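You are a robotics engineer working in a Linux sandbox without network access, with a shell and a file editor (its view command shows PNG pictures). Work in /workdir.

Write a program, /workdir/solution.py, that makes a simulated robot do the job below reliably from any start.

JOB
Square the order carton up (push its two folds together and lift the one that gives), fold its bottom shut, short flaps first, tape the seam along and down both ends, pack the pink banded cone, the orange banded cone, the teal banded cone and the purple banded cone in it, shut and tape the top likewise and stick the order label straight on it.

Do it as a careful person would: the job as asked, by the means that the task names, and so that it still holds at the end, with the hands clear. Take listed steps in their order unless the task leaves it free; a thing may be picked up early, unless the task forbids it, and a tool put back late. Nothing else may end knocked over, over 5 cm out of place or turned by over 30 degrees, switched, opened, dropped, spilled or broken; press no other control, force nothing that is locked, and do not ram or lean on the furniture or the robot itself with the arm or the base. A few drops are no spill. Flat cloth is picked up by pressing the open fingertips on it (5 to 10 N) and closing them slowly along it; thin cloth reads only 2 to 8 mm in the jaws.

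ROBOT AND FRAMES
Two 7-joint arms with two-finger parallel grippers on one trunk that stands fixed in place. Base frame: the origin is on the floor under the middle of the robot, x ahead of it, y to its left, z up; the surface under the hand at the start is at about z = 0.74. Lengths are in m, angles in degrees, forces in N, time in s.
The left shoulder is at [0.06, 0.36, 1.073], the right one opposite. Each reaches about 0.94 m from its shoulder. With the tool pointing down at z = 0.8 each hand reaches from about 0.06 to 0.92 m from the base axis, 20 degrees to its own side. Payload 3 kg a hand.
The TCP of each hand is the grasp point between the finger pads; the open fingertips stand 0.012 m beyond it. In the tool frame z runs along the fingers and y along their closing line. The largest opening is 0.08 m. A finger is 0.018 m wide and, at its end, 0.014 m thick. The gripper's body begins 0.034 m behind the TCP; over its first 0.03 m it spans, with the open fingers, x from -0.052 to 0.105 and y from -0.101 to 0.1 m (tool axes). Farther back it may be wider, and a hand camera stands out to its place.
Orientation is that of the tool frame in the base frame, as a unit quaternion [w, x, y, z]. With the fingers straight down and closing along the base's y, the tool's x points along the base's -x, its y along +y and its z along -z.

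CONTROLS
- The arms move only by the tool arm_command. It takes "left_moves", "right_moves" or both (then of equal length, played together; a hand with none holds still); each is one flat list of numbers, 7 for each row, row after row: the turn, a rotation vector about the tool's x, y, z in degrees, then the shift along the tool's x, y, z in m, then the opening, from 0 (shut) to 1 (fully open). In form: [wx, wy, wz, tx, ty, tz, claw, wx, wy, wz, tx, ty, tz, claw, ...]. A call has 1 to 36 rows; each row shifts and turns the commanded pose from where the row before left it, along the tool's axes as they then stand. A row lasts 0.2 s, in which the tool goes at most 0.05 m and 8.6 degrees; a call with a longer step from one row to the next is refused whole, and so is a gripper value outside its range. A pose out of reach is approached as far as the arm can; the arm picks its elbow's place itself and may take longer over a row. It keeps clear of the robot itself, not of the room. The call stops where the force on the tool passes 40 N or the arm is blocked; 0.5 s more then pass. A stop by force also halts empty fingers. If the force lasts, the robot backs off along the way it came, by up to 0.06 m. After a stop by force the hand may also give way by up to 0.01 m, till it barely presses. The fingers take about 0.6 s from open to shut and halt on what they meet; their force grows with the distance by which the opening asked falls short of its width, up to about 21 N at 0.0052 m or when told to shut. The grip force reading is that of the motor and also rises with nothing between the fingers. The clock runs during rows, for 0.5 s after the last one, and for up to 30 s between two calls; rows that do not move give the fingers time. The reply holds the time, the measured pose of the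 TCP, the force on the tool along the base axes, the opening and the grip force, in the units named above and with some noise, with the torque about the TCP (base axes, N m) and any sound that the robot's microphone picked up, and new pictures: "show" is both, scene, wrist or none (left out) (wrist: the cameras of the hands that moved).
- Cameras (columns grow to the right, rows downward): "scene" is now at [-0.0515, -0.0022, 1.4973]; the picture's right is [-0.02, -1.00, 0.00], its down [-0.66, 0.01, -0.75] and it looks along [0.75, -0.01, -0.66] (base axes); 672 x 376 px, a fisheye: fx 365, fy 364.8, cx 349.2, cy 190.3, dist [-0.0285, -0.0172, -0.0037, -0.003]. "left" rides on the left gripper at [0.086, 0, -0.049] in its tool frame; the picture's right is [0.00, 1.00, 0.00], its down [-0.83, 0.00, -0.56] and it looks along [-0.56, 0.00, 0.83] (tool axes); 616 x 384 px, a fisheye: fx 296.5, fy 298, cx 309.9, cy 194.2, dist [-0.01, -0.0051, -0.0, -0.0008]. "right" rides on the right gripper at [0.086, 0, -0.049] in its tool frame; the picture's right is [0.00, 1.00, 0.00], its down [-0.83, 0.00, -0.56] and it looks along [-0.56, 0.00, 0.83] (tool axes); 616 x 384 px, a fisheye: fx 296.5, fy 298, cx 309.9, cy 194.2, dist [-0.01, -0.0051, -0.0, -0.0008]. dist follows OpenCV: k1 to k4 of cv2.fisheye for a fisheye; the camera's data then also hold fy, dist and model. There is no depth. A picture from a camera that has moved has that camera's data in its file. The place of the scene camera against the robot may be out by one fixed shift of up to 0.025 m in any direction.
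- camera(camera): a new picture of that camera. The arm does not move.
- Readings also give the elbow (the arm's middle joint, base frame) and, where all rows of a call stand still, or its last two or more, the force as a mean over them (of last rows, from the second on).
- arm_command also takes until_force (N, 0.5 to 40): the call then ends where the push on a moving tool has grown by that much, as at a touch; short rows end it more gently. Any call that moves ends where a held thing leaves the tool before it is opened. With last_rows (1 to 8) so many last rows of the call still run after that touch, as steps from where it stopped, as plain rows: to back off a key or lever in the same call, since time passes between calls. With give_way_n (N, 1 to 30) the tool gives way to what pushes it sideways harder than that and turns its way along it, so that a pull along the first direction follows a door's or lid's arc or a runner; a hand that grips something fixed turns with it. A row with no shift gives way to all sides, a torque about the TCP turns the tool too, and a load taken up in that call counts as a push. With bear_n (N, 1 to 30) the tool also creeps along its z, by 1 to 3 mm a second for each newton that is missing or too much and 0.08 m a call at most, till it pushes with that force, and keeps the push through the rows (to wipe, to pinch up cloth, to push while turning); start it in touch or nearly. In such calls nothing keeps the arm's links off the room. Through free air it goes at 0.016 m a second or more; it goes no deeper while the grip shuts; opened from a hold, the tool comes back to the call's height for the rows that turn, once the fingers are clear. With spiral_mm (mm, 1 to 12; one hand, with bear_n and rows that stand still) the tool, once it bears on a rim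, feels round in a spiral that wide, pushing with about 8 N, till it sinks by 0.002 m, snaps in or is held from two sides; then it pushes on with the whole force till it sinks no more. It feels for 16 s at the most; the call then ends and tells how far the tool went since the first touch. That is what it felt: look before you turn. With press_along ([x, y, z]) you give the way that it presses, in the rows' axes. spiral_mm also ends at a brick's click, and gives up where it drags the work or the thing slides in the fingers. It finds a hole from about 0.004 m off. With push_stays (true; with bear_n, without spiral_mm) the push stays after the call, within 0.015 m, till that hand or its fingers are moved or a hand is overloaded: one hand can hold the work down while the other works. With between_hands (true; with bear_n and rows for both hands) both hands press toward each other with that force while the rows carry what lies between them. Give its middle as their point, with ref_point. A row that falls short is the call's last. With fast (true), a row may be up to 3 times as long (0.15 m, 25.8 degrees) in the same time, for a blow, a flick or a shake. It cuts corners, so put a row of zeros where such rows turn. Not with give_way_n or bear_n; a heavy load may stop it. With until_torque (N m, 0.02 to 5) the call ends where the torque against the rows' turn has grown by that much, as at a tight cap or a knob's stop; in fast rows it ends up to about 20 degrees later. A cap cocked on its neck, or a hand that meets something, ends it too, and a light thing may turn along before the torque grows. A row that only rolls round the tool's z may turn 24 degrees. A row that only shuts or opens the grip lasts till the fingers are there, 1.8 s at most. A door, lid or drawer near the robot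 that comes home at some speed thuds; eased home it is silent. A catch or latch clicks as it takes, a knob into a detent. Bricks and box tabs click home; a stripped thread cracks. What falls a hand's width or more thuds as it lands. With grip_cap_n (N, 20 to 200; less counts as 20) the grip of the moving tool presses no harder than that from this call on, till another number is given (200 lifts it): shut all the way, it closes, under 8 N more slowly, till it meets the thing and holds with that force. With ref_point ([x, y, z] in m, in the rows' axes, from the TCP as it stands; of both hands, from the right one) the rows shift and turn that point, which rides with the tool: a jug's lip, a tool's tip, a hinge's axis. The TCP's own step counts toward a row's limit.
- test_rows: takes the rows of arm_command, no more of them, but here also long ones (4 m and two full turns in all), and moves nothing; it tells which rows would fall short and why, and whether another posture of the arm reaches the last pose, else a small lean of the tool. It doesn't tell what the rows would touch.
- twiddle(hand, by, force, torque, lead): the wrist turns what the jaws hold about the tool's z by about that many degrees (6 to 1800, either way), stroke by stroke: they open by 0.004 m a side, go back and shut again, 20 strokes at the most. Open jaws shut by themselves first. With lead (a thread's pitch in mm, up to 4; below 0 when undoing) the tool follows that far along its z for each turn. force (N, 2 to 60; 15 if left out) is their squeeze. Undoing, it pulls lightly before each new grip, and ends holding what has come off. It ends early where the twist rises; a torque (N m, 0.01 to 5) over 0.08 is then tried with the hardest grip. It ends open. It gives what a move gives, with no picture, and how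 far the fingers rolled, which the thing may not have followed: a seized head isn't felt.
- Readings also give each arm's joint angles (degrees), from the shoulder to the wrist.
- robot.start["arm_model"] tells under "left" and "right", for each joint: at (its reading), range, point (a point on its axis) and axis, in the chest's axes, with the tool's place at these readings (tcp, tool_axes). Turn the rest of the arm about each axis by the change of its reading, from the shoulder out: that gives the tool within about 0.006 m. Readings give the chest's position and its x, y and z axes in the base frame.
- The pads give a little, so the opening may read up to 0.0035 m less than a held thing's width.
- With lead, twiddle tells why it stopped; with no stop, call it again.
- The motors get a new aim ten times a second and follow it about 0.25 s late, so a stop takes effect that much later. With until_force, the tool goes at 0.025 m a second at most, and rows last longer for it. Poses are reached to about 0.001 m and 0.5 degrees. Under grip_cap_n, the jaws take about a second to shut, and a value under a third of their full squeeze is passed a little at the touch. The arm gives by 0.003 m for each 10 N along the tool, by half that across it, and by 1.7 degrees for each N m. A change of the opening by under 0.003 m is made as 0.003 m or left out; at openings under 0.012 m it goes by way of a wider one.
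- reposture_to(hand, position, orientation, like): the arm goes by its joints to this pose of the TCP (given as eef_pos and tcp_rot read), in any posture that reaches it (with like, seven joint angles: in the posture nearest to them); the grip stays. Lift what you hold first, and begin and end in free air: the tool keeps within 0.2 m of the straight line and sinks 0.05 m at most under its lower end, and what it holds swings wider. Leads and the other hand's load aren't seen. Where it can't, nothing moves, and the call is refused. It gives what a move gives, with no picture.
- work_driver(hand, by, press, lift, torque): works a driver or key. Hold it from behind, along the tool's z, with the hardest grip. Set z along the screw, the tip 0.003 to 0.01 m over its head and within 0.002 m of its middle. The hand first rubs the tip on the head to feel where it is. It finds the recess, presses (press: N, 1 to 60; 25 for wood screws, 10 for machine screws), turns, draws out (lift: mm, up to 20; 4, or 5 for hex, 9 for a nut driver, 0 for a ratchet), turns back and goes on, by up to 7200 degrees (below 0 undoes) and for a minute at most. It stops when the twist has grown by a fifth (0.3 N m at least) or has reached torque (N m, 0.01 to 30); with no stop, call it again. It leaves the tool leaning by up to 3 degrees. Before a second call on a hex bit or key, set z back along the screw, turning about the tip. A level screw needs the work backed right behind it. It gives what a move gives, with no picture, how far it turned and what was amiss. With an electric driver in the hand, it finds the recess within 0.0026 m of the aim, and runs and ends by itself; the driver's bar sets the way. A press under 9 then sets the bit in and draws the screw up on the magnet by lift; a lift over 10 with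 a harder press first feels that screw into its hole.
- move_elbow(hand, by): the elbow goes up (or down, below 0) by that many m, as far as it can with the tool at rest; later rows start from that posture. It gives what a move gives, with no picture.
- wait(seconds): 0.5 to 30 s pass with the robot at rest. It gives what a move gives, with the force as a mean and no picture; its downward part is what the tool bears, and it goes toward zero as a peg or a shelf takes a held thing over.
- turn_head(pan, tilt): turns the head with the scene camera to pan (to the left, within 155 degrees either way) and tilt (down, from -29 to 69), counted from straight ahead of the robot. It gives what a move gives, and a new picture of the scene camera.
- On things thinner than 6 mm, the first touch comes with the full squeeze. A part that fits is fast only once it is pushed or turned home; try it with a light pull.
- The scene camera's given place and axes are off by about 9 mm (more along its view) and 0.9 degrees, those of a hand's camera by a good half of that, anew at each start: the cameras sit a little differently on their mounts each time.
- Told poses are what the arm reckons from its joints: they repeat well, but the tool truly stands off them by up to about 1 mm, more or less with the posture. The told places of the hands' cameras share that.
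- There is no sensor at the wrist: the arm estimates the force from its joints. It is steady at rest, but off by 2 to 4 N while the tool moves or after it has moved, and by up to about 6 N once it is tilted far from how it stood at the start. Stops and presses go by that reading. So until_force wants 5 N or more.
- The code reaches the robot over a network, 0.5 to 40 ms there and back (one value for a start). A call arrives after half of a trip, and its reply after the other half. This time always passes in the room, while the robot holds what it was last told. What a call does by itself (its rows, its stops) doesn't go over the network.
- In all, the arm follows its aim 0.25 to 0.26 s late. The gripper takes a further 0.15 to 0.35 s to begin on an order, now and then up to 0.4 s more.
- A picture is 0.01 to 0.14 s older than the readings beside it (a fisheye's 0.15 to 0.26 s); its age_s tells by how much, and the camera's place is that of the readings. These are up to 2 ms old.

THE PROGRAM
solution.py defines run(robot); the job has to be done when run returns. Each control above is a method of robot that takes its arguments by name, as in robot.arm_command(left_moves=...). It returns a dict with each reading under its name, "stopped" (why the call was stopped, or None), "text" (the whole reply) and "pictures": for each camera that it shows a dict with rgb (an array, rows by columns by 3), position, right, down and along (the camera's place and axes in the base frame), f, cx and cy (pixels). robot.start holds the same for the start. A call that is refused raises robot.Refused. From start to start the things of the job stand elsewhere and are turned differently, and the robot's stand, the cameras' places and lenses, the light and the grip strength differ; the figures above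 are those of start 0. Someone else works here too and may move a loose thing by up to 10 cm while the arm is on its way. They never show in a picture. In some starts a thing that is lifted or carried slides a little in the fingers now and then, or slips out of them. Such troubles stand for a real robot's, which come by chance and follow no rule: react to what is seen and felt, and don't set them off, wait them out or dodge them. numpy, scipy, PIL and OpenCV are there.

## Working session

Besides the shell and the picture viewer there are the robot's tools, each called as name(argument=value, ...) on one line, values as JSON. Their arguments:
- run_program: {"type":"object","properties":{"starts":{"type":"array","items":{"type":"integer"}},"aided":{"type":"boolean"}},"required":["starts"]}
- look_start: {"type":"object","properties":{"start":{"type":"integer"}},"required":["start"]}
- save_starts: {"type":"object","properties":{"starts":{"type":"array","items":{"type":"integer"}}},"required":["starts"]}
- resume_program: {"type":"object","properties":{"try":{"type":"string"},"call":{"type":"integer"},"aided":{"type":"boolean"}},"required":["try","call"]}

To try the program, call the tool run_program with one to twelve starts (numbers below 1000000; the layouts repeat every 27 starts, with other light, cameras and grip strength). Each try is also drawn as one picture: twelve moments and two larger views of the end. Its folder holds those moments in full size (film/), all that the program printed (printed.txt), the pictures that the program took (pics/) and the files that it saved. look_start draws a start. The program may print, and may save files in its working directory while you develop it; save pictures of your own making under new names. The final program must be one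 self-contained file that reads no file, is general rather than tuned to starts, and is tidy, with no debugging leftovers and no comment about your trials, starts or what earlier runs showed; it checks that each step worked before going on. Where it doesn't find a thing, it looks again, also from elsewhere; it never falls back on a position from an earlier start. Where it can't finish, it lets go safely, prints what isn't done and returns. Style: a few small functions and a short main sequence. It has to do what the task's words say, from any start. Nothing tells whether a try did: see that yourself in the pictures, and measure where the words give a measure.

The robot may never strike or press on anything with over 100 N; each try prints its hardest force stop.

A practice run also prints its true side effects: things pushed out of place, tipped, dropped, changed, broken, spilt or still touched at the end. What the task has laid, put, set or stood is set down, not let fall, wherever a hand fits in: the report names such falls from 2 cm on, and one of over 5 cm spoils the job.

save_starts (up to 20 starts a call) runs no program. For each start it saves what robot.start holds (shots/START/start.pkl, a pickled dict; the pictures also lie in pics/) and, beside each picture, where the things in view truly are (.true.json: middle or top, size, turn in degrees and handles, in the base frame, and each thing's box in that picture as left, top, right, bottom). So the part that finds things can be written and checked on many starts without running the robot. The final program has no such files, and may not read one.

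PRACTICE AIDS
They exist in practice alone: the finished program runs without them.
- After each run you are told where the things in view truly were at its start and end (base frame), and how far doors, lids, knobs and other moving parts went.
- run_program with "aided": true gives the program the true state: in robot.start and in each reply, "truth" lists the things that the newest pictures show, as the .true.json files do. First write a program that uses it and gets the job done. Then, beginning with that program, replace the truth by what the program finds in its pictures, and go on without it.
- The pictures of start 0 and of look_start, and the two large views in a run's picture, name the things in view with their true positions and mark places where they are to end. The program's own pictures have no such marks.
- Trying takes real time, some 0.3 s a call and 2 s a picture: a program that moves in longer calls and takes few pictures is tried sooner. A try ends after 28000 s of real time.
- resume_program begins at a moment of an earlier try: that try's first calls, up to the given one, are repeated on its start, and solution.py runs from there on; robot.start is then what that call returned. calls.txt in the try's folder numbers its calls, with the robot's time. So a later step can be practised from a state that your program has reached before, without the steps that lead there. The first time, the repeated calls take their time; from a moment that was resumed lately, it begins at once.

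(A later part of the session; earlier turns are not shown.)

run_program(starts=[4055,4051], aided=true)

```text
start 4055: the program ran to its end; ended at 851 s after 548 calls; force stops 0; side effects: order cone was dropped, not set down; teal banded cone was let fall 9 cm into its place; picture: runs/117_start4055/film.png
truly, at the start (base frame, m): pink banded cone middle [0.436, -0.171, 0.787], turned -152.0 degrees; order carton inside top [0.605, 0.129, 0.818], turned -115.0 degrees; orange banded cone middle [0.512, -0.219, 0.787], turned -71.0 degrees; teal banded cone middle [0.622, -0.351, 0.787], turned -22.0 degrees; purple banded cone middle [0.731, -0.286, 0.787], turned 11.0 degrees; order label middle [0.737, -0.144, 0.815], turned -112.0 degrees; order carton left wall middle [0.667, 0.133, 0.748], turned to 2.0 degrees (shut 90.0, open 0.0); order carton left bottom flap middle [0.581, 0.173, 0.748], turned to 0.0 degrees (shut 90.0, open 0.0); order carton left top flap middle [0.753, 0.092, 0.748], turned to 0.0 degrees (shut 90.0, open 0.0); order carton front bottom flap middle [0.565, 0.148, 0.742], turned to 0.0 degrees (shut 90.0, open 0.0); order carton front top flap middle [0.744, 0.064, 0.742], turned to 0.0 degrees (shut 90.0, open 0.0); order carton back wall middle [0.591, -0.03, 0.751], turned to 178.0 degrees (shut 90.0, open 0.0); order carton back bottom flap middle [0.501, 0.012, 0.751], turned to 0.0 degrees (shut 90.0, open 0.0); order carton right wall middle [0.578, -0.057, 0.744], turned to 2.0 degrees (shut 90.0, open 0.0); order carton right top flap middle [0.664, -0.098, 0.744], turned to -0.0 degrees (shut 90.0, open 0.0); order carton back top flap middle [0.68, -0.072, 0.751], turned to 0.0 degrees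 (shut 90.0, open 0.0)
truly, at the end (base frame, m): pink banded cone middle [0.517, -0.6, 0.787], turned 89.0 degrees; order carton inside top [0.605, 0.129, 0.819], turned -115.0 degrees; orange banded cone middle [0.441, -0.679, 0.787], turned -107.0 degrees; teal banded cone middle [0.796, -0.035, 0.758], turned 7.0 degrees; purple banded cone middle [0.739, -0.602, 0.787], turned -150.0 degrees; order label middle [0.737, -0.144, 0.815], turned -112.0 degrees; red tape gun middle [0.589, 0.384, 0.769], turned 1.0 degrees; order carton left bottom flap middle [0.581, 0.173, 0.748], turned to 0.0 degrees (shut 90.0, open 0.0)
truly, parts that move: order carton left wall turns from 90 (shut) to 0 (open) degrees: 2 at the start, 2 to 2 on the way, 2 at the end; order carton left bottom flap turns from 90 (shut) to 0 (open) degrees: 0 at the start, 0 to 0 on the way, 0 at the end; order carton left top flap turns from 90 (shut) to 0 (open) degrees: 0 at the start, 0 to 0.7 on the way, 0.7 at the end; order carton front bottom flap turns from 90 (shut) to 0 (open) degrees: 0 at the start, 0 to 0.1 on the way, 0.1 at the end; order carton front top flap turns from 90 (shut) to 0 (open) degrees: 0 at the start, -0.3 to 0.2 on the way, -0.3 at the end; order carton back wall turns from 90 (shut) to 0 (open) degrees: 178 at the start, 178 to 178 on the way, 178 at the end; order carton back bottom flap turns from 90 (shut) to 0 (open) degrees: 0 at the start, 0 to 0 on the way, 0 at the end; order carton right wall turns from 90 (shut) to 0 (open) degrees: 2 at the start, 2 to 2 on the way, 2 at the end

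start 4051: the program ran to its end; ended at 466 s after 290 calls; force stops 0; side effects: order cone was dropped, not set down; orange banded cone was let fall 6 cm into its place; picture: runs/117_start4051/film.png
truly, at the start (base frame, m): pink banded cone middle [0.445, -0.119, 0.787], turned 102.0 degrees; order carton inside top [0.47, 0.175, 0.818], turned -63.0 degrees; orange banded cone middle [0.586, -0.254, 0.787], turned -3.0 degrees; teal banded cone middle [0.525, -0.105, 0.787], turned 149.0 degrees; purple banded cone middle [0.512, -0.213, 0.787], turned -88.0 degrees; order label middle [0.674, -0.103, 0.815], turned -64.0 degrees; label feeder middle [0.698, -0.091, 0.777], turned -64.0 degrees; order carton left top flap middle [0.589, 0.27, 0.748], turned to 0.0 degrees (shut 90.0, open 0.0); order carton front top flap middle [0.606, 0.245, 0.742], turned to 0.0 degrees (shut 90.0, open 0.0); order carton left wall middle [0.505, 0.227, 0.748], turned to 2.0 degrees (shut 90.0, open 0.0); order carton back top flap middle [0.674, 0.111, 0.751], turned to 0.0 degrees (shut 90.0, open 0.0); order carton back bottom flap middle [0.498, 0.022, 0.751], turned to -0.0 degrees (shut 90.0, open 0.0); order carton back wall middle [0.586, 0.066, 0.751], turned to 178.0 degrees (shut 90.0, open 0.0); red tape gun middle [0.524, 0.422, 0.769], turned 2.0 degrees; order carton left bottom flap middle [0.42, 0.184, 0.748], turned to 0.0 degrees (shut 90.0, open 0.0); order carton front bottom flap middle [0.43, 0.155, 0.742], turned to 0.0 degrees (shut 90.0, open 0.0)
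truly, at the end (base frame, m): pink banded cone middle [0.651, -0.607, 0.787], turned -158.0 degrees; order carton inside top [0.471, 0.177, 0.818], turned -63.0 degrees; orange banded cone middle [0.625, -0.241, 0.787], turned 1.0 degrees; teal banded cone middle [0.417, -0.599, 0.787], turned 22.0 degrees; purple banded cone middle [0.486, -0.699, 0.787], turned 165.0 degrees; order label middle [0.674, -0.103, 0.815], turned -64.0 degrees; order carton left wall middle [0.506, 0.228, 0.748], turned to 2.0 degrees (shut 90.0, open 0.0); order carton left top flap middle [0.591, 0.271, 0.748], turned to 0.0 degrees (shut 90.0, open 0.0); red tape gun middle [0.524, 0.422, 0.769], turned 2.0 degrees; order carton left bottom flap middle [0.421, 0.185, 0.748], turned to -0.1 degrees (shut 90.0, open 0.0)
truly, parts that move: order carton left top flap turns from 90 (shut) to 0 (open) degrees: 0 at the start, 0 to 0 on the way, 0 at the end; order carton front top flap turns from 90 (shut) to 0 (open) degrees: 0 at the start, 0 to 0.2 on the way, 0.2 at the end; order carton left wall turns from 90 (shut) to 0 (open) degrees: 2 at the start, 2 to 2 on the way, 2 at the end; order carton back top flap turns from 90 (shut) to 0 (open) degrees: 0 at the start, -0.2 to 0.2 on the way, 0.2 at the end; order carton back bottom flap turns from 90 (shut) to 0 (open) degrees: -0 at the start, -0 to 0.1 on the way, 0.1 at the end; order carton back wall turns from 90 (shut) to 0 (open) degrees: 178 at the start, 178 to 178 on the way, 178 at the end; order carton left bottom flap turns from 90 (shut) to 0 (open) degrees: 0 at the start, -0.1 to 0 on the way, -0.1 at the end; order carton front bottom flap turns from 90 (shut) to 0 (open) degrees: 0 at the start, 0 to 0.5 on the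 way, 0.5 at the end
```

```bash
cd /workdir; for r in runs/117_*; do echo $r; grep -E "WAY|DROPPED|RECOVERED|REFUSED|SHORT|PICK" $r/log.txt | cut -c1-220; done; cat src/d_paths.py; cat src/c_room.py
```

```text
runs/117_start4051
DROPPED teal [0.6125 0.0158 0.74  ] label 674,-103,25.6
WAY 607,19,-153.3 s0.022 claw 0.85 False [ 0.74 -0.67 -0.09] 0.1
WAY 522,-614,101.5 s0.022 claw 0.85 True [ 0.94  0.   -0.34] 0.1
RECOVERED teal 415,-600,0.0
DROPPED pink [ 0.7329 -0.2526  0.74  ] label 674,-103,25.6
WAY 806,-323,-45.7 s0.022 claw 0.85 True [ 0.9  -0.42 -0.14] 0.2
  SHORT fly/clear right  row 6 (row 6: the arm is stretched; short by 0.033 m and 0.0 degrees)
RECOVERED pink 635,-600,0.0
DROPPED purple [0.6464 0.0595 0.74  ] label 674,-103,25.6
WAY 601,81,-169.6 s0.022 claw 0.85 True [ 0.94  0.   -0.34] 0.1
RECOVERED purple 485,-700,0.0
DROPPED orange [ 0.6037 -0.2076  0.74  ] label 674,-103,25.6
RECOVERED orange 630,-240,0.0
runs/117_start4055
DROPPED pink [ 0.6557 -0.0599  0.74  ] label 739,-144,-22.3
WAY 621,-67,-156.6 s0.022 claw 0.85 True [ 0.94  0.   -0.34] 0.1
RECOVERED pink 515,-600,0.0
DROPPED orange [ 0.7164 -0.0078  0.74  ] label 739,-144,-22.3
WAY 683,98,110.7 s0.022 claw 0.85 False [-0.89  0.42 -0.17] 0.1
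  SHORT overhead/fly right  row 9 (row 9: the arm is stretched; short by 0.007 m and 0.0 degrees)
  SHORT overhead/fly right  row 1 (row 1: the arm is stretched; short by 0.006 m and 0.0 degrees)
WAY 736,-608,79.1 s0.022 claw 0.85 True [ 0.85  0.4  -0.34] 0.1
RECOVERED orange 445,-680,0.0
DROPPED purple [0.6899 0.0034 0.74  ] label 739,-144,-22.3
WAY 665,-3,-153.2 s0.022 claw 0.85 True [ 0.85 -0.4  -0.34] 0.1
RECOVERED purple 735,-600,0.0
DROPPED teal [ 0.7757 -0.0062  0.74  ] label 739,-144,-22.3
WAY 798,-34,-86.1 s0.022 claw 0.85 False [0.98 0.   0.17] 2.1
  SHORT fly/clear right  row 2 (row 2: the arm is stretched; short by 0.023 m and 0.0 degrees)
  SHORT move_fallen/fly right  row 9 (row 9: the arm is stretched; short by 0.016 m and 0.0 degrees)
  SHORT move_fallen/fly right  row 1 (row 1: the arm is stretched; short by 0.015 m and 0.0 degrees)
  SHORT move_fallen/move_fallen right  row 3 (row 3: the arm is stretched; short by 0.02 m and 0.0 degrees)
  SHORT move_fallen/move_fallen right  row 1 (row 1: the arm is stretched; short by 0.011 m and 0.0 degrees)
  SHORT move_fallen/lift_cone right  row 2 (row 2: the arm is stretched; short by 0.034 m and 0.0 degrees)
  SHORT move_fallen/lift_cone right  row 1 (row 1: the arm is stretched; short by 0.012 m and 0.0 degrees)
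  SHORT fly/clear right  row 4 (row 4: the arm is stretched; short by 0.021 m and 0.0 degrees)
WAY 798,-34,-86.1 s0.022 claw 0.52 False [0.98 0.   0.17] 2.1
  SHORT fly/clear right  row 2 (row 2: the arm is stretched; short by 0.023 m and 0.0 degrees)
  SHORT move_fallen/fly right  row 9 (row 9: the arm is stretched; short by 0.014 m and 0.0 degrees)
  SHORT move_fallen/fly right  row 1 (row 1: the arm is stretched; short by 0.013 m and 0.0 degrees)
  SHORT move_fallen/move_fallen right  row 3 (row 3: the arm is stretched; short by 0.01 m and 0.0 degrees)
  SHORT move_fallen/move_fallen right  row 1 (row 1: the arm is stretched; short by 0.009 m and 0.0 degrees)
  SHORT move_fallen/lift_cone right  row 2 (row 2: the arm is stretched; short by 0.032 m and 0.0 degrees)
  SHORT move_fallen/lift_cone right  row 1 (row 1: the arm is stretched; short by 0.022 m and 0.0 degrees)
  SHORT fly/clear right  row 4 (row 4: the arm is stretched; short by 0.03 m and 0.0 degrees)
WAY 798,-34,-86.0 s0.000 claw 0.57 False [0.98 0.   0.17] 2.5
  SHORT fly/clear right  row 2 (row 2: the arm is stretched; short by 0.022 m and 0.0 degrees)
  SHORT move_fallen/fly right  row 9 (row 9: the arm is stretched; short by 0.026 m and 0.0 degrees)
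  SHORT move_fallen/fly right  row 1 (row 1: the arm is stretched; short by 0.024 m and 0.0 degrees)
  SHORT move_fallen/move_fallen right  row 2 (row 2: the arm is stretched; short by 0.031 m and 0.0 degrees)
  SHORT move_fallen/move_fallen right  row 1 (row 1: the arm is stretched; short by 0.025 m and 0.0 degrees)
  SHORT move_fallen/lift_cone right  row 2 (row 2: the arm is stretched; short by 0.029 m and 0.0 degrees)
  SHORT move_fallen/lift_cone right  row 1 (row 1: the arm is stretched; short by 0.012 m and 0.0 degrees)
  SHORT fly/clear right  row 3 (row 3: the arm is stretched; short by 0.032 m and 0.0 degrees)
WAY 798,-34,-86.2 s-0.022 claw 0.62 False [ 1.    0.   -0.09] 3.0
  SHORT fly/clear right  row 2 (row 2: the arm is stretched; short by 0.022 m and 0.0 degrees)
  SHORT move_fallen/fly right  row 9 (row 9: the arm is stretched; short by 0.008 m and 0.0 degrees)
  SHORT move_fallen/fly right  row 1 (row 1: the arm is stretched; short by 0.008 m and 0.0 degrees)
  SHORT move_fallen/lift_cone right  row 1 (row 1: the arm is stretched; short by 0.023 m and 0.0 degrees)
  SHORT move_fallen/lift_cone right  row 1 (row 1: the arm is stretched; short by 0.012 m and 0.0 degrees)
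  SHORT fly/clear right  row 4 (row 4: the arm is stretched; short by 0.011 m and 0.0 degrees)
WAY 798,-34,-86.2 s0.022 claw 0.85 False [ 0.89 -0.42  0.17] 3.8
  SHORT fly/clear right  row 2 (row 2: the arm is stretched; short by 0.023 m and 0.0 degrees)
  SHORT move_fallen/fly right  row 9 (row 9: the arm is stretched; short by 0.035 m and 0.0 degrees)
  SHORT move_fallen/fly right  row 1 (row 1: the arm is stretched; short by 0.035 m and 0.0 degrees)
  SHORT move_fallen/move_fallen right  row 2 (row 2: the arm is stretched; short by 0.045 m and 0.0 degrees)
  SHORT move_fallen/move_fallen right  row 1 (row 1: the arm is stretched; short by 0.034 m and 0.0 degrees)
  SHORT move_fallen/lift_cone right  row 2 (row 2: the arm is stretched; short by 0.042 m and 0.0 degrees)
  SHORT move_fallen/lift_cone right  row 1 (row 1: the arm is stretched; short by 0.029 m and 0.0 degrees)
  SHORT fly/clear right  row 2 (row 2: the arm is stretched; short by 0.033 m and 0.0 degrees)
WAY 798,-34,-86.1 s-0.022 claw 0.62 False [0.98 0.   0.17] 4.0
  SHORT fly/clear right  row 2 (row 2: the arm is stretched; short by 0.023 m and 0.0 degrees)
  SHORT move_fallen/fly right  row 9 (row 9: the arm is stretched; short by 0.038 m and 0.0 degrees)
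  SHORT move_fallen/fly right  row 1 (row 1: the arm is stretched; short by 0.037 m and 0.0 degrees)
  SHORT move_fallen/move_fallen right  row 1 (row 1: the arm is stretched; short by 0.022 m and 0.0 degrees)
  SHORT move_fallen/move_fallen right  row 1 (row 1: the arm is stretched; short by 0.019 m and 0.0 degrees)
  SHORT move_fallen/lift_cone right  row 2 (row 2: the arm is stretched; short by 0.037 m and 0.0 degrees)
  SHORT move_fallen/lift_cone right  row 1 (row 1: the arm is stretched; short by 0.023 m and 0.0 degrees)
  SHORT fly/clear right  row 2 (row 2: the arm is stretched; short by 0.041 m and 0.0 degrees)
WAY 798,-34,-85.9 s0.022 claw 0.85 False [ 0.73 -0.66  0.17] 5.5
  SHORT fly/clear right  row 2 (row 2: the arm is stretched; short by 0.023 m and 0.0 degrees)
  SHORT move_fallen/fly right  row 8 (row 8: the arm is stretched; short by 0.004 m and 0.0 degrees)
  SHORT move_fallen/fly right  row 1 (row 1: the arm is stretched; short by 0.022 m and 0.0 degrees)
  SHORT move_fallen/move_fallen right  row 1 (row 1: the arm is stretched; short by 0.012 m and 0.0 degrees)
  SHORT move_fallen/move_fallen right  row 1 (row 1: the arm is stretched; short by 0.028 m and 0.0 degrees)
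  SHORT move_fallen/lift_cone right  row 2 (row 2: the arm is stretched; short by 0.029 m and 0.0 degrees)
  SHORT move_fallen/lift_cone right  row 1 (row 1: the arm is stretched; short by 0.013 m and 0.0 degrees)
NOT RECOVERED the teal cone could not be stood up again
  SHORT fly/clear right  row 2 (row 2: the arm is stretched; short by 0.032 m and 0.0 degrees)


# ---------------------------------------------------------------- paths, each in the frame of the thing it works on

def slanted(way, degrees, x):
    """The tool's axes with the fingers along a level way, dipped by that much."""
    return frame(way * cos(degrees) - Z * sin(degrees), x)


def footprint(points):
    """Points all over a carton with these corners, below the table's top so that its edge counts too."""
    inner = [point * part for point in points for part in (0, 0.5)]
    return np.vstack(outline(*points, points[0], piece=0.09) + inner) * [1, 1, 0] - 0.05 * Z


def drag_paths(up):
    """Shut fingertips on both ends of the flat carton."""
    return pair(tip_pose(vec(0, 0.15, 0.014 + up), rot(X, 8) @ frame(-Z, Y)))


def fold_paths(angle, gap):
    """Fingertips against the folds of the lying carton that is opened by the angle.

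    The fingers lean so that the left ones push only the lower sheet and the right ones only the upper.
    The left hand gives way as the rising wall meets its palm."""
    def tip(side, t, z, lean):
        axes = rot(X, lean) @ frame(-Z, Y * side)
        return [tip_pose(vec(0, side * (t + gap), z) + 0.009 * axes[:, 0], axes)]

    palm = max(0, 0.034 - 0.055 * cos(angle) / sin(angle))
    height = 0.15 * sin(angle) + np.interp(angle, (10, 30, 55, 86), (0.002, -0.004, -0.005, -0.007))
    return {"left": tip(1, 0.183 + palm, 0.002 + palm / 2, -6),
            "right": tip(-1, 0.033 + 0.15 * cos(angle) + 0.008 * sin(angle), height, np.interp(angle, (12, 45), (-8, 0)))}


def pinch_path(angle, side):
    """The hand of that side on its way to the upper bottom flap of the lying carton."""
    point, axes = vec(-0.117, 0.12 - 0.15 * cos(angle), 0.012 + 0.15 * sin(angle)), slanted(X, 35, Y * side) @ rot(Y, 15)
    ready = point - 0.05 * axes[:, 2], axes
    return [raised(ready, 0.06), ready, (point, axes)]


def stand_path(angle, side):
    point, axes = pinch_path(angle, side)[-1]
    pivot = vec(0.135, point[1], 0)
    return [(pivot + rot(Y, turn) @ (point - pivot) - X * 0.2 * turn / 90 + Z * min(0.015, turn / 1000),
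             rot(Y, turn * 55 / 90) @ axes) for turn in np.linspace(7.5, 90, 12)]


def diagonal(angle):
    """Half the standing carton's diagonal between its first folds, and its turn from the long walls."""
    corner = corners(angle, 0)[0]
    return np.linalg.norm(corner), np.degrees(np.arctan2(corner[1], corner[0]))


def corner_pose(angle, gap=0.0):
    """Shut fingertips on a fold of the standing carton, whose diagonal lies along t."""
    return tip_pose(vec(0, diagonal(angle)[0] + 0.002 + gap, 0.16), slanted(-Y, 12, Z))


def clasp(height, gap, roll=0.0, dip=7):
    """Fingertips on both long walls, nearly level so that their pads bear, with the hands rolled about t."""
    return {hand: [tip_pose(vec(0, (0.08 + gap) * side, height), rot(Y, roll) @ slanted(-Y * side, dip * cos(roll), Z))]
            for hand, side in SIDE.items()}


def high_clasp(top, gap):
    """Just under the shut carton's top and toward its near end, to keep the hands off the things beside it."""
    return Spot(-0.04, 0, 0, 0).paths(clasp(top - 0.013, gap, dip=13))


def flap_pose(hinge, out, angle, radius, axes, face, gap=0.0, finger=0):
    """Fingertips on the outer (face 1) or inner (-1) side of a flap that is folded inward by that angle."""
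    along, normal = Z * cos(angle) - out * sin(angle), (out * cos(angle) + Z * sin(angle)) * face
    gap += 0.002 + 0.009 * abs(normal @ axes[:, 0]) + 0.007 * abs(normal @ axes[:, 1])
    if face > 0:
        lean = np.degrees(np.arcsin(-axes[:, 2] @ out))
        gap += (FLAP - radius) * np.tan(np.radians(max(0, -angle - lean)))
    return tip_pose(hinge + radius * along + gap * normal + finger * 0.047 * axes[:, 1] * np.sign(axes[:, 1] @ out), axes)


def short_pose(top, angle, face, gap=0.0):
    axes = rot(Y, 5) @ frame(-Z, Y * cos(20) + X * sin(20))
    radius = np.interp(angle, (0, 90, 170), (0.058, 0.04, 0.033))
    return flap_pose(vec(0.107, 0, top - 0.004), X, angle, radius, axes, face, gap, finger=1)


def long_pose(top, angle, face, gap=0.0):
    axes = slanted(-Y, 27 if face > 0 else 75, Y)
    return flap_pose(vec(0, 0.077, top), Y, angle, np.interp(angle, (0, 30, 90), (0.058, 0.043, 0.038)), axes, face, gap)


def flap_grip(top, angle, gap=0.0):
    """The jaws round the right long flap, which is folded inward by that angle."""
    along = Z * cos(angle) + Y * sin(angle)
    return vec(0, -0.077, top) + (0.057 + gap) * along, frame(-along, -X)


def pin_pose(top, s, t, heading, lean, up):
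    """Fingertips on the shut flaps, pointing toward the heading."""
    way = rot(Z, heading) @ X
    return tip_pose(vec(s, t, top + 0.002 + 0.009 * sin(lean) + up), slanted(way, 90 - lean, -way))


ROLLER = vec(0.184, 0.034, 0)    # the tape gun's roller, from the grasp on its handle
HUB = vec(0.0772, -0.027, -0.0246)    # and the middle of its roll's upper face
PRYING = 0.00035                 # the jaws open by this for each degree that the handle is twisted between them
WAY_IN = [(0.03, 0.06, 0, 0.14), (-0.06, 0.04, 0, 0.04), (-0.135, 0.03, -3), (-0.135, -0.05, -3)]
NEAR_END = [(-0.12, -depth, -3) for depth in (0.05, 0.03, 0.01)]    # the roller's places and leans on the end walls
FAR_END = [(0.12, -depth, 58) for depth in (0.012, 0.031, 0.05)]
DROOP = 14                       # the gun's weight turns it in the jaws, by up to twice this
GUN = np.vstack([ring(ROLLER + Z * z, 0.012, 4) for z in (-0.03, 0.03)]
                + [ring(vec(0.077, -0.026, z), 0.056) for z in (-0.03, 0.03)]
                + [lattice((-0.11, -0.06), (-0.012, 0.012), 0)]) @ rot(Y, DROOP)


def roller_pose(top, s, z, lean, t=0.0, slide=0.0, droop=DROOP, pry=0.0):
    """The left hand with the gun's roller at s along the seam and z over it, the handle leaning forward.

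    The gun has slid along the jaws, drooped between them and pried them apart by the last three."""
    axes = rot(Y, lean) @ frame(-Y, -Z)
    return vec(s, t, top + z) - axes @ (ROLLER + X * slide), axes @ rot(Z, pry) @ rot(Y, droop)


def handle_pose(up=0.0, ahead=0.0, lean=8):
    """The left hand round the lying gun's handle, leaning back so that its camera can see the roll."""
    return vec(ahead - 0.182, 0.033, 0.03 + up), frame(-Z, X) @ rot(Y, lean)


def fallen_pose(dip, skew=0, side=1, s=0.0225):
    """The hand round a lying cone at s along it, with its camera toward the tip (side 1) or the foot (-1)."""
    return vec(s, 0, 0.018), rot(Z, skew) @ slanted(-X, dip, X * side)


# With a lying cone: the poses to take it and to put it down by, the jaws' opening, and whether that stands it up.
Way = namedtuple("Way", "hold last claw stands")


def fallen_ways():
    righting = [Way(fallen_pose(dip, skew), (Z * 0.07, rot(Y, -95) @ fallen_pose(dip)[1]), 0.85, True)
                for dip, skew in product((70, 82), (0, -25, 25))]
    askew = [Way(fallen_pose(dip, skew, side), fallen_pose(dip, 0, side), 0.85, False)
             for skew, dip, side in product((0, -25, 25, -42, 42), (85, 68, 100), (1, -1))]
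    narrow = [Way(*[fallen_pose(dip, 0, side, s)] * 2, 0.57 - 2.4 * s, False)
              for s, dip, side in product((0.0225, 0, -0.022), (85, 68, 100), (1, -1))]
    return righting + askew + narrow


def packing_poses(s, t):
    """The axes to take a cone with, and the pose that stands it there with the hand clear of the walls."""
    axes, lean = rot(X, 333 * t - 5) @ frame(-Z, -Y), rot(Y, -7 * np.sign(s))
    return axes, (vec(s, t, 0.008) + lean @ Z * 0.086, lean @ axes)


LABEL_LINE = -0.037              # the label's place across the top, to the right of the seam


def label_pose(point, dip):
    return point, slanted(X, dip, -Y) @ rot(Y, 15)


def lay_path():
    """The label's near end, as the label is rolled down beside the seam."""
    steps = [(0.057 - 0.106 * cos(slope), 0.106 * sin(slope), dip) for slope, dip in ((44, 35), (36, 35), (28, 38), (20, 42))]
    return [label_pose(vec(s, LABEL_LINE, UPRIGHT + 0.002 + z), dip) for s, z, dip in steps + [(-0.043, 0.03, 48)]]


def peel_path():
    """Draws the lower finger out from under the laid label, whose glue sticks to it."""
    steps = (-0.055, 0.036, 52), (-0.075, 0.042, 55), (-0.1, 0.062, 55)
    return [label_pose(vec(s, LABEL_LINE, UPRIGHT + z), dip) for s, z, dip in steps]


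def dab_pose(s, up=0.0):
    """The left fingertips on the label, leaning away from the right hand."""
    return pin_pose(UPRIGHT, s, LABEL_LINE, -120, 30, up + 0.002)


# What a step wants room for, how the carton may be turned for it, what is to be taken from beside the carton,
# and how far to the left the carton may stand.
Need = namedtuple("Need", "paths body yaws takes leftmost", defaults=(None, 0.21))
BOX = footprint(corners(90, 0))
FLAT = np.vstack(rectangle((-0.135, 0.135), (-0.183, 0.183), 0) + [lattice((-0.07, 0, 0.07), np.linspace(-0.12, 0.12, 5), 0)])
STANDING = Spot(0, 0.03, 0, 0).paths({"right": pinch_path(29, -1) + stand_path(29, -1)[::4]})    # opening moves it to the left
OPENING = Need(joined(fold_paths(2, 0.01), fold_paths(86, 0), STANDING),
               np.vstack([FLAT, lattice((-0.11, 0.09), (-0.07, 0.17), -0.05), vec(-0.02, -0.19, -0.05)]), (-50, 28))
LABELLING = Need(joined({"right": lay_path(), "left": [dab_pose(0.04)]}, high_clasp(UPRIGHT, 0.025)), BOX, (-15, 25), "label")
LIFTING = Need(joined(*[clasp(height, gap, -180) for height, gap in ((0.155, 0.025), (0.117, 0.025), (0.117, 0))]),
               BOX, (-12, 20))
MAKING_WAY = Need({"right": [flap_grip(UPRIGHT, -50)]}, np.vstack([BOX, *lattice((-0.135, 0.135), (-0.135, 0.135), 0.18)]),
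                  (-20, 30), "lost cone", 0.34)
LOWERING = Need(joined(clasp(0.08, 0.025), clasp(0.08, 0)), BOX, (-12, 20))


def sealing(top):
    first = 0 if top == INVERTED else -55
    gun = {"left": [roller_pose(top, *place) for place in (*WAY_IN[::3], (-0.1, 0.01, 12))]
           + [roller_pose(top, 0.125, -0.05, 58, droop=droop) for droop in (DROOP, 2 * DROOP)]}
    flaps = pair(raised(short_pose(top, first / 2, 1, 0.012), 0.035), long_pose(top, first, 1, 0.015))
    return Need(joined(gun, flaps), np.vstack([BOX, swept(gun, GUN)]), (-4, 24), "gun")


SQUARING_TURN = 15               # the carton is turned to the right by this much while it is squared


def squaring():
    """In the frame that has the squared carton's diagonal along t."""
    start, square = Spot(0, 0, SQUARING_TURN, 0), Spot(0, 0, 90 - diagonal(90)[1], 0)
    thin, wide = (Spot(0, 0, 90 - diagonal(angle)[1], 0).place(footprint(corners(angle, 0))) for angle in (22, 125))
    paths = joined(start.paths(pair(corner_pose(22, 0.04))), pair(corner_pose(80, 0.04)),
                   square.paths(pair(raised(short_pose(INVERTED, 0, 1, 0.012), 0.035), short_pose(INVERTED, 170, 1))))
    body = np.vstack([start.place(thin), start.place(wide) + 0.06 * Z, wide + 0.06 * Z, square.place(BOX)])
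    return Need(paths, body, (-35, -10))


# ---------------------------------------------------------------- the room

CONES = ("pink", "orange", "teal", "purple")
SEARCH = {"edge": (table_shape, (0.42, 0, 0), (0.18, 0, 0)), "leaflet": (leaflet_shape, (0.85, 0.1, 0), (0.22, 0.3, 25)),
          "gun": (gun_shape(1), (0.72, 0.3, 0), (0.25, 0.3, 40)), "label": (label_shape, (0.68, -0.1, 0), (0.27, 0.4, 45)),
          "carton": (lambda _: lying_shape(2), (0.6, 0.1, 0), (0.25, 0.3, 45)),
          **{colour: (cone_shape(colour), (0.6, -0.1, 0), (0.35, 0.65, 0)) for colour in CONES}}
# Boxes (s, s, t, t, z, z) to keep out of; those that end under the table's top count only for the carton's footprint.
BLOCKS = {"edge": [(-1, -0.045, -2, 2, -1, -0.04)], "leaflet": [(0, 0.3, -0.21, 0.21, -1, 0.268)],
          "gun": [(-0.295, -0.15, 0.01, 0.06, -1, 0.046), (-0.16, -0.05, 0.004, 0.114, -1, 0.058),
                  (-0.06, 0.012, -0.012, 0.04, -1, 0.058)],
          "label": [(-0.034, 0.086, -0.059, 0.059, -1, 0.076), (-0.057, 0, -0.038, 0.038, 0.065, 0.076),
                    (-0.057, 0, -0.038, 0.038, -1, -0.04)],
          "open carton": [(-0.11, 0.11, -0.08, 0.08, -1, 0.123), (-0.135, 0.135, -0.14, 0.14, 0.135, 0.195)],
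          "lost cone": [(-0.03, 0.03, -0.03, 0.03, -1, 0.04)],
          **{colour: [(-0.021, 0.021, -0.021, 0.021, -1, 0.095)] for colour in CONES}}
# The room that a hand needs to take a thing from beside the carton; for a cone, the more the better.
LANES = {"gun": [(-0.215, -0.15, -0.075, 0.14, -1, -0.04)], "label": [(-0.2, -0.04, -0.11, 0.06, -1, -0.04)],
         "lost cone": [(-half, half, -half, half, -1, -0.06) for half in np.arange(0.07, 0.2, 0.025)]}
PALM = np.vstack([lattice((-0.024, 0.024), np.linspace(-0.1, 0.1, 7), -0.034), lattice([-0.052], (-0.035, 0, 0.035), -0.045),
                  lattice((0.055, 0.086), (-0.025, 0.025), -0.049), lattice([0.105], (-0.025, 0.025), -0.067),
                  ring(-0.13 * Z, 0.05, 6), ring(-0.22 * Z, 0.06, 6)])


def clear_fit(fit):
    return fit.sharpness > 0.33 and fit.cover > (0.35 if fit.sharpness > 0.6 else 0.5)


def hand_points(claw=0.9):
    return np.vstack([lattice((-0.01, 0.01), vec(-1, 1) * (0.02 + 0.04 * claw), TIP), PALM])


def swept(paths, body=hand_points()):
    return np.vstack([point + body @ axes.T for path in paths.values() for point, axes in path])


class Room:
    """Where each thing was last seen, and the search for places with room to work."""

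    def __init__(self, bot):
        self.bot, self.spots, self.pictures, self.angle, self.gun_place = bot, {}, [], 0, None

    def survey(self, shift):
        """Takes pictures of the whole table, from three sides with each hand; the first ones also calibrate the cameras."""
        bot, views, shots = self.bot, {}, []
        for hand, side in SIDE.items():
            eyes = [((0.43, 0.25, 1.27), (0.64, 0.22), X), ((0.55, 0.42, 1.2), (0.58, 0.15), -Y * side),
                    ((0.5, 0.12, 1.16), (0.62, 0.32), X * 0.6 + Y * side * 0.8)]
            views[hand] = [view_pose((vec(*eye) + shift) * [1, side, 1], (vec(*target, TABLE) + shift) * [1, side, 1], down)
                           for eye, target, down in (eyes if side > 0 else [eyes[0], eyes[2], eyes[1]])]
        bot.fly(views, claw=1)
        for poses in zip(*views.values()):
            bot.move(dict(zip(views, poses)))
            shots += [(hand, bot.picture(hand).data) for hand in SIDE]
        if not self.spots:
            calibrate(bot, shots)
        self.pictures = [Picture(data, bot.mount[hand], bot.white[hand]) for hand, data in shots]

    def surveys(self, what):
        """Surveys, each from other places, to be left once what is looked for is found."""
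        for shift in (vec(0, 0, 0), vec(0.08, 0.1, 0), vec(-0.04, 0.05, 0.03)):
            yield self.survey(shift)
        raise Failed(what + " could not be found")

    def find_all(self):
        for _ in self.surveys("some of the things"):
            fits = {name: locate(self.pictures, *search) for name, search in SEARCH.items() if name not in self.spots}
            self.spots.update({name: fit.spot for name, fit in fits.items() if clear_fit(fit)})
            if len(self.spots) == len(SEARCH):
                self.gun_place = self.spots["gun"]
                return

    def blotches(self, colour, what):
        """For each survey that shows the colour, where on the table most of it is."""
        grid = level_grid(TABLE + 0.03, 0.01, ys=(-0.9, 0.6))
        for _ in self.surveys(what):
            seen = blur(sum(np.sqrt(blur(np.nan_to_num(picture.sample(grid, colour)), 1.5)) for picture in self.pictures), 1)
            if seen.max() > 1.2:
                yield Spot(*grid.reshape(-1, 3)[seen.argmax(), :2])

    def search_cone(self, colour):
        return next(self.blotches(colour, "the %s cone" % colour))

    def search_gun(self):
        """Looks all over the table for the gun that was lost, and tells on which side it lies."""
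        for blotch in self.blotches("red", "the tape gun"):
            fits = {side: locate(self.pictures, gun_shape(side), blotch, (0.28, 0.28, 180)) for side in (1, -1)}
            side = max(fits, key=lambda side: fits[side].cover + fits[side].sharpness)
            if clear_fit(fits[side]):
                self.spots["gun"] = fits[side].spot
                return side

    def overhead(self, spot, height):
        """Two pictures of a spot from above with the right hand."""
        views = [view_pose(spot.at(z=height) + Y * aside, spot.at() - Y * 0.03, -Y) for aside in (-0.05, 0.05)]
        self.bot.fly({"right": views})
        pictures = [self.bot.picture("right")]
        self.bot.move({"right": views[1]})
        return pictures + [self.bot.picture("right")]

    def look(self, name, shape, angles=(90, 90), hands=SIDE, reach=0.13):
        """Finds a thing anew about where it should be, from other sides too if it isn't plain to see."""
        guess, pictures = self.spots[name], []
        for back, aside in ((0.08, 0.22), (0.0, 0.3), (0.18, 0.16)):
            self.bot.fly({hand: view_pose(vec(guess.x - back, np.clip(guess.y + aside * SIDE[hand], -0.55, 0.55), 1.25),
                                          vec(guess.x + 0.06, guess.y, 0.85), X) for hand in hands})
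            pictures += [self.bot.picture(hand) for hand in hands]
            fit = len(pictures) > 1 and locate(pictures, shape, guess, (reach, reach, 40), angles)
            if fit and clear_fit(fit):
                self.spots[name], self.pictures, self.angle = fit.spot, pictures, fit.angle
                return fit
        raise Failed("the " + name + " is not to be seen as it should be")

    def approach(self, name, shape, hand, hover):
        """Takes the hand to hover(spot) over a thing and follows it till it is seen to stay there."""
        for _ in range(5):
            spot = self.spots[name]
            self.bot.move({hand: hover(spot)})
            fit = locate([self.bot.picture(hand)], shape, spot, (0.12, 0.12, 0 if name in CONES else 30))
            if not clear_fit(fit):
                self.look(name, shape, hands=[hand], reach=0.25)
                self.bot.fly({hand: hover(self.spots[name])})
                continue
            self.spots[name] = fit.spot
            if fit.spot.near(spot, 0.008, 4):
                return fit.spot
        raise Failed("the " + name + " doesn't stay in sight")

    def gaps(self, points, without=(), lane=None):
        """For each block that stands on the table, how near the points (last axis but one) come to it."""
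        gaps = []
        for name, blocks in BLOCKS.items():
            if name in self.spots and name not in without:
                s, t, z = np.moveaxis(self.spots[name].local(points).astype(np.float32), -1, 0)
                if name == "leaflet":
                    s = s - LEAFLET_SLOPE * np.maximum(z, 0)
                gaps += [reduce(np.maximum, (s0 - s, s - s1, t0 - t, t - t1, z0 - z, z - z1)).min(-1)
                         for s0, s1, t0, t1, z0, z1 in (blocks + LANES[name] if name == lane else blocks)]
        return np.array(gaps)

    def crowding(self, tries, body, without=(), lane=None):
        """How tight it is for the body's points at each try: about 1 where something touches."""
        return np.exp(np.minimum(-self.gaps(spread_out(body, tries), without, lane) / 0.009, 5)).sum(0)

    def strain(self, tries, paths):
        """How near the paths at each try come to the arms' reach, near or far, or to the other shoulder: about 1 at the limit."""
        cost = 0
        for hand, path in paths.items():
            tips, wrists = (spread_out(np.array([point - back * axes[:, 2] for point, axes in path]), tries)
                            for back in (0, 0.207))
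            shoulder = self.bot.arms[hand].points[1]
            arms, fingers = wrists - shoulder, (tips - wrists) / 0.207
            reach = np.hypot((arms * fingers).sum(-1), np.linalg.norm(np.cross(arms, fingers), axis=-1) - 0.088)
            across = np.linalg.norm(wrists[..., :2] - shoulder[:2] * [1, -1], axis=-1)
            beyond = np.max([0.222 - reach, reach - 0.725, 0.17 - wrists[..., 0], 0.215 - across], (0, 2))
            cost += np.exp(np.minimum(beyond / 0.015, 5))
        return cost

    def tightness(self, pose, colour, claw=0.9):
        """How hard it is for the right hand to come down to a pose on the cone of that colour: about 1 at the limit."""
        descent = swept({"right": [raised(pose, up) for up in np.arange(0, 0.15, 0.01)]}, hand_points(claw))
        gap = self.gaps(descent, [colour, "edge"]).min()
        over = {"right": [(pose[0] * [1, 1, 0] + Z * 0.19, pose[1])]}
        wrist_stop = rot(Z, 62) @ unit((pose[0] - self.bot.arms["right"].points[1]) * [1, 1, 0])
        twist = np.exp((pose[1][:, 0] @ wrist_stop - 0.8) / 0.06)
        return round(np.exp(-min(gap, 0.02) / 0.009) + self.strain(np.zeros((1, 4)), over)[0] + twist, 1)

    def plan(self, need, wish):
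        """The spot near the wished one that best meets a need, and the cost of any spot."""
        body = np.unique(np.round(np.vstack([need.body, swept(need.paths)]) / 0.004), axis=0) * 0.004

        def cost(tries):
            total = self.crowding(tries, body, CONES, need.takes) + self.strain(tries, need.paths)
            total += 0.3 * ((tries[:, 2] - np.mean(need.yaws)) / np.ptp(need.yaws) * 2) ** 4
            return total + np.linalg.norm((tries[:, :3] - wish[:3]) / [0.5, 0.5, 150], axis=1)

        low, high = vec(0.38, -0.2, need.yaws[0], 0), vec(0.7, need.leftmost, need.yaws[1], 0)
        best = anneal(lambda tries, _: -cost(tries), low, high, 4000)
        return Spot(*best[:3]), lambda spot: cost(vec(*spot[:3], 0)[None])[0]

    def route(self, body, start, goal):
        """Spots on the way from start to goal, bent so that the body slides clear of everything."""
        line, parts = np.array(between(start, goal, 10))[:, None], np.linspace(0.1, 1, 10)[:, None, None]

        def ways(bends):
            return line + 4 * parts * (1 - parts) * bends

        def score(bends, _):
            tight = self.crowding(ways(bends).reshape(-1, 4), body).reshape(10, -1).mean(0)
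            return -tight - np.linalg.norm(bends / [0.5, 0.5, 150, 1], axis=1)

        return [Spot(*way[0]) for way in ways(anneal(score, -vec(0.1, 0.1, 20, 0), vec(0.1, 0.1, 20, 0), 500))]
```

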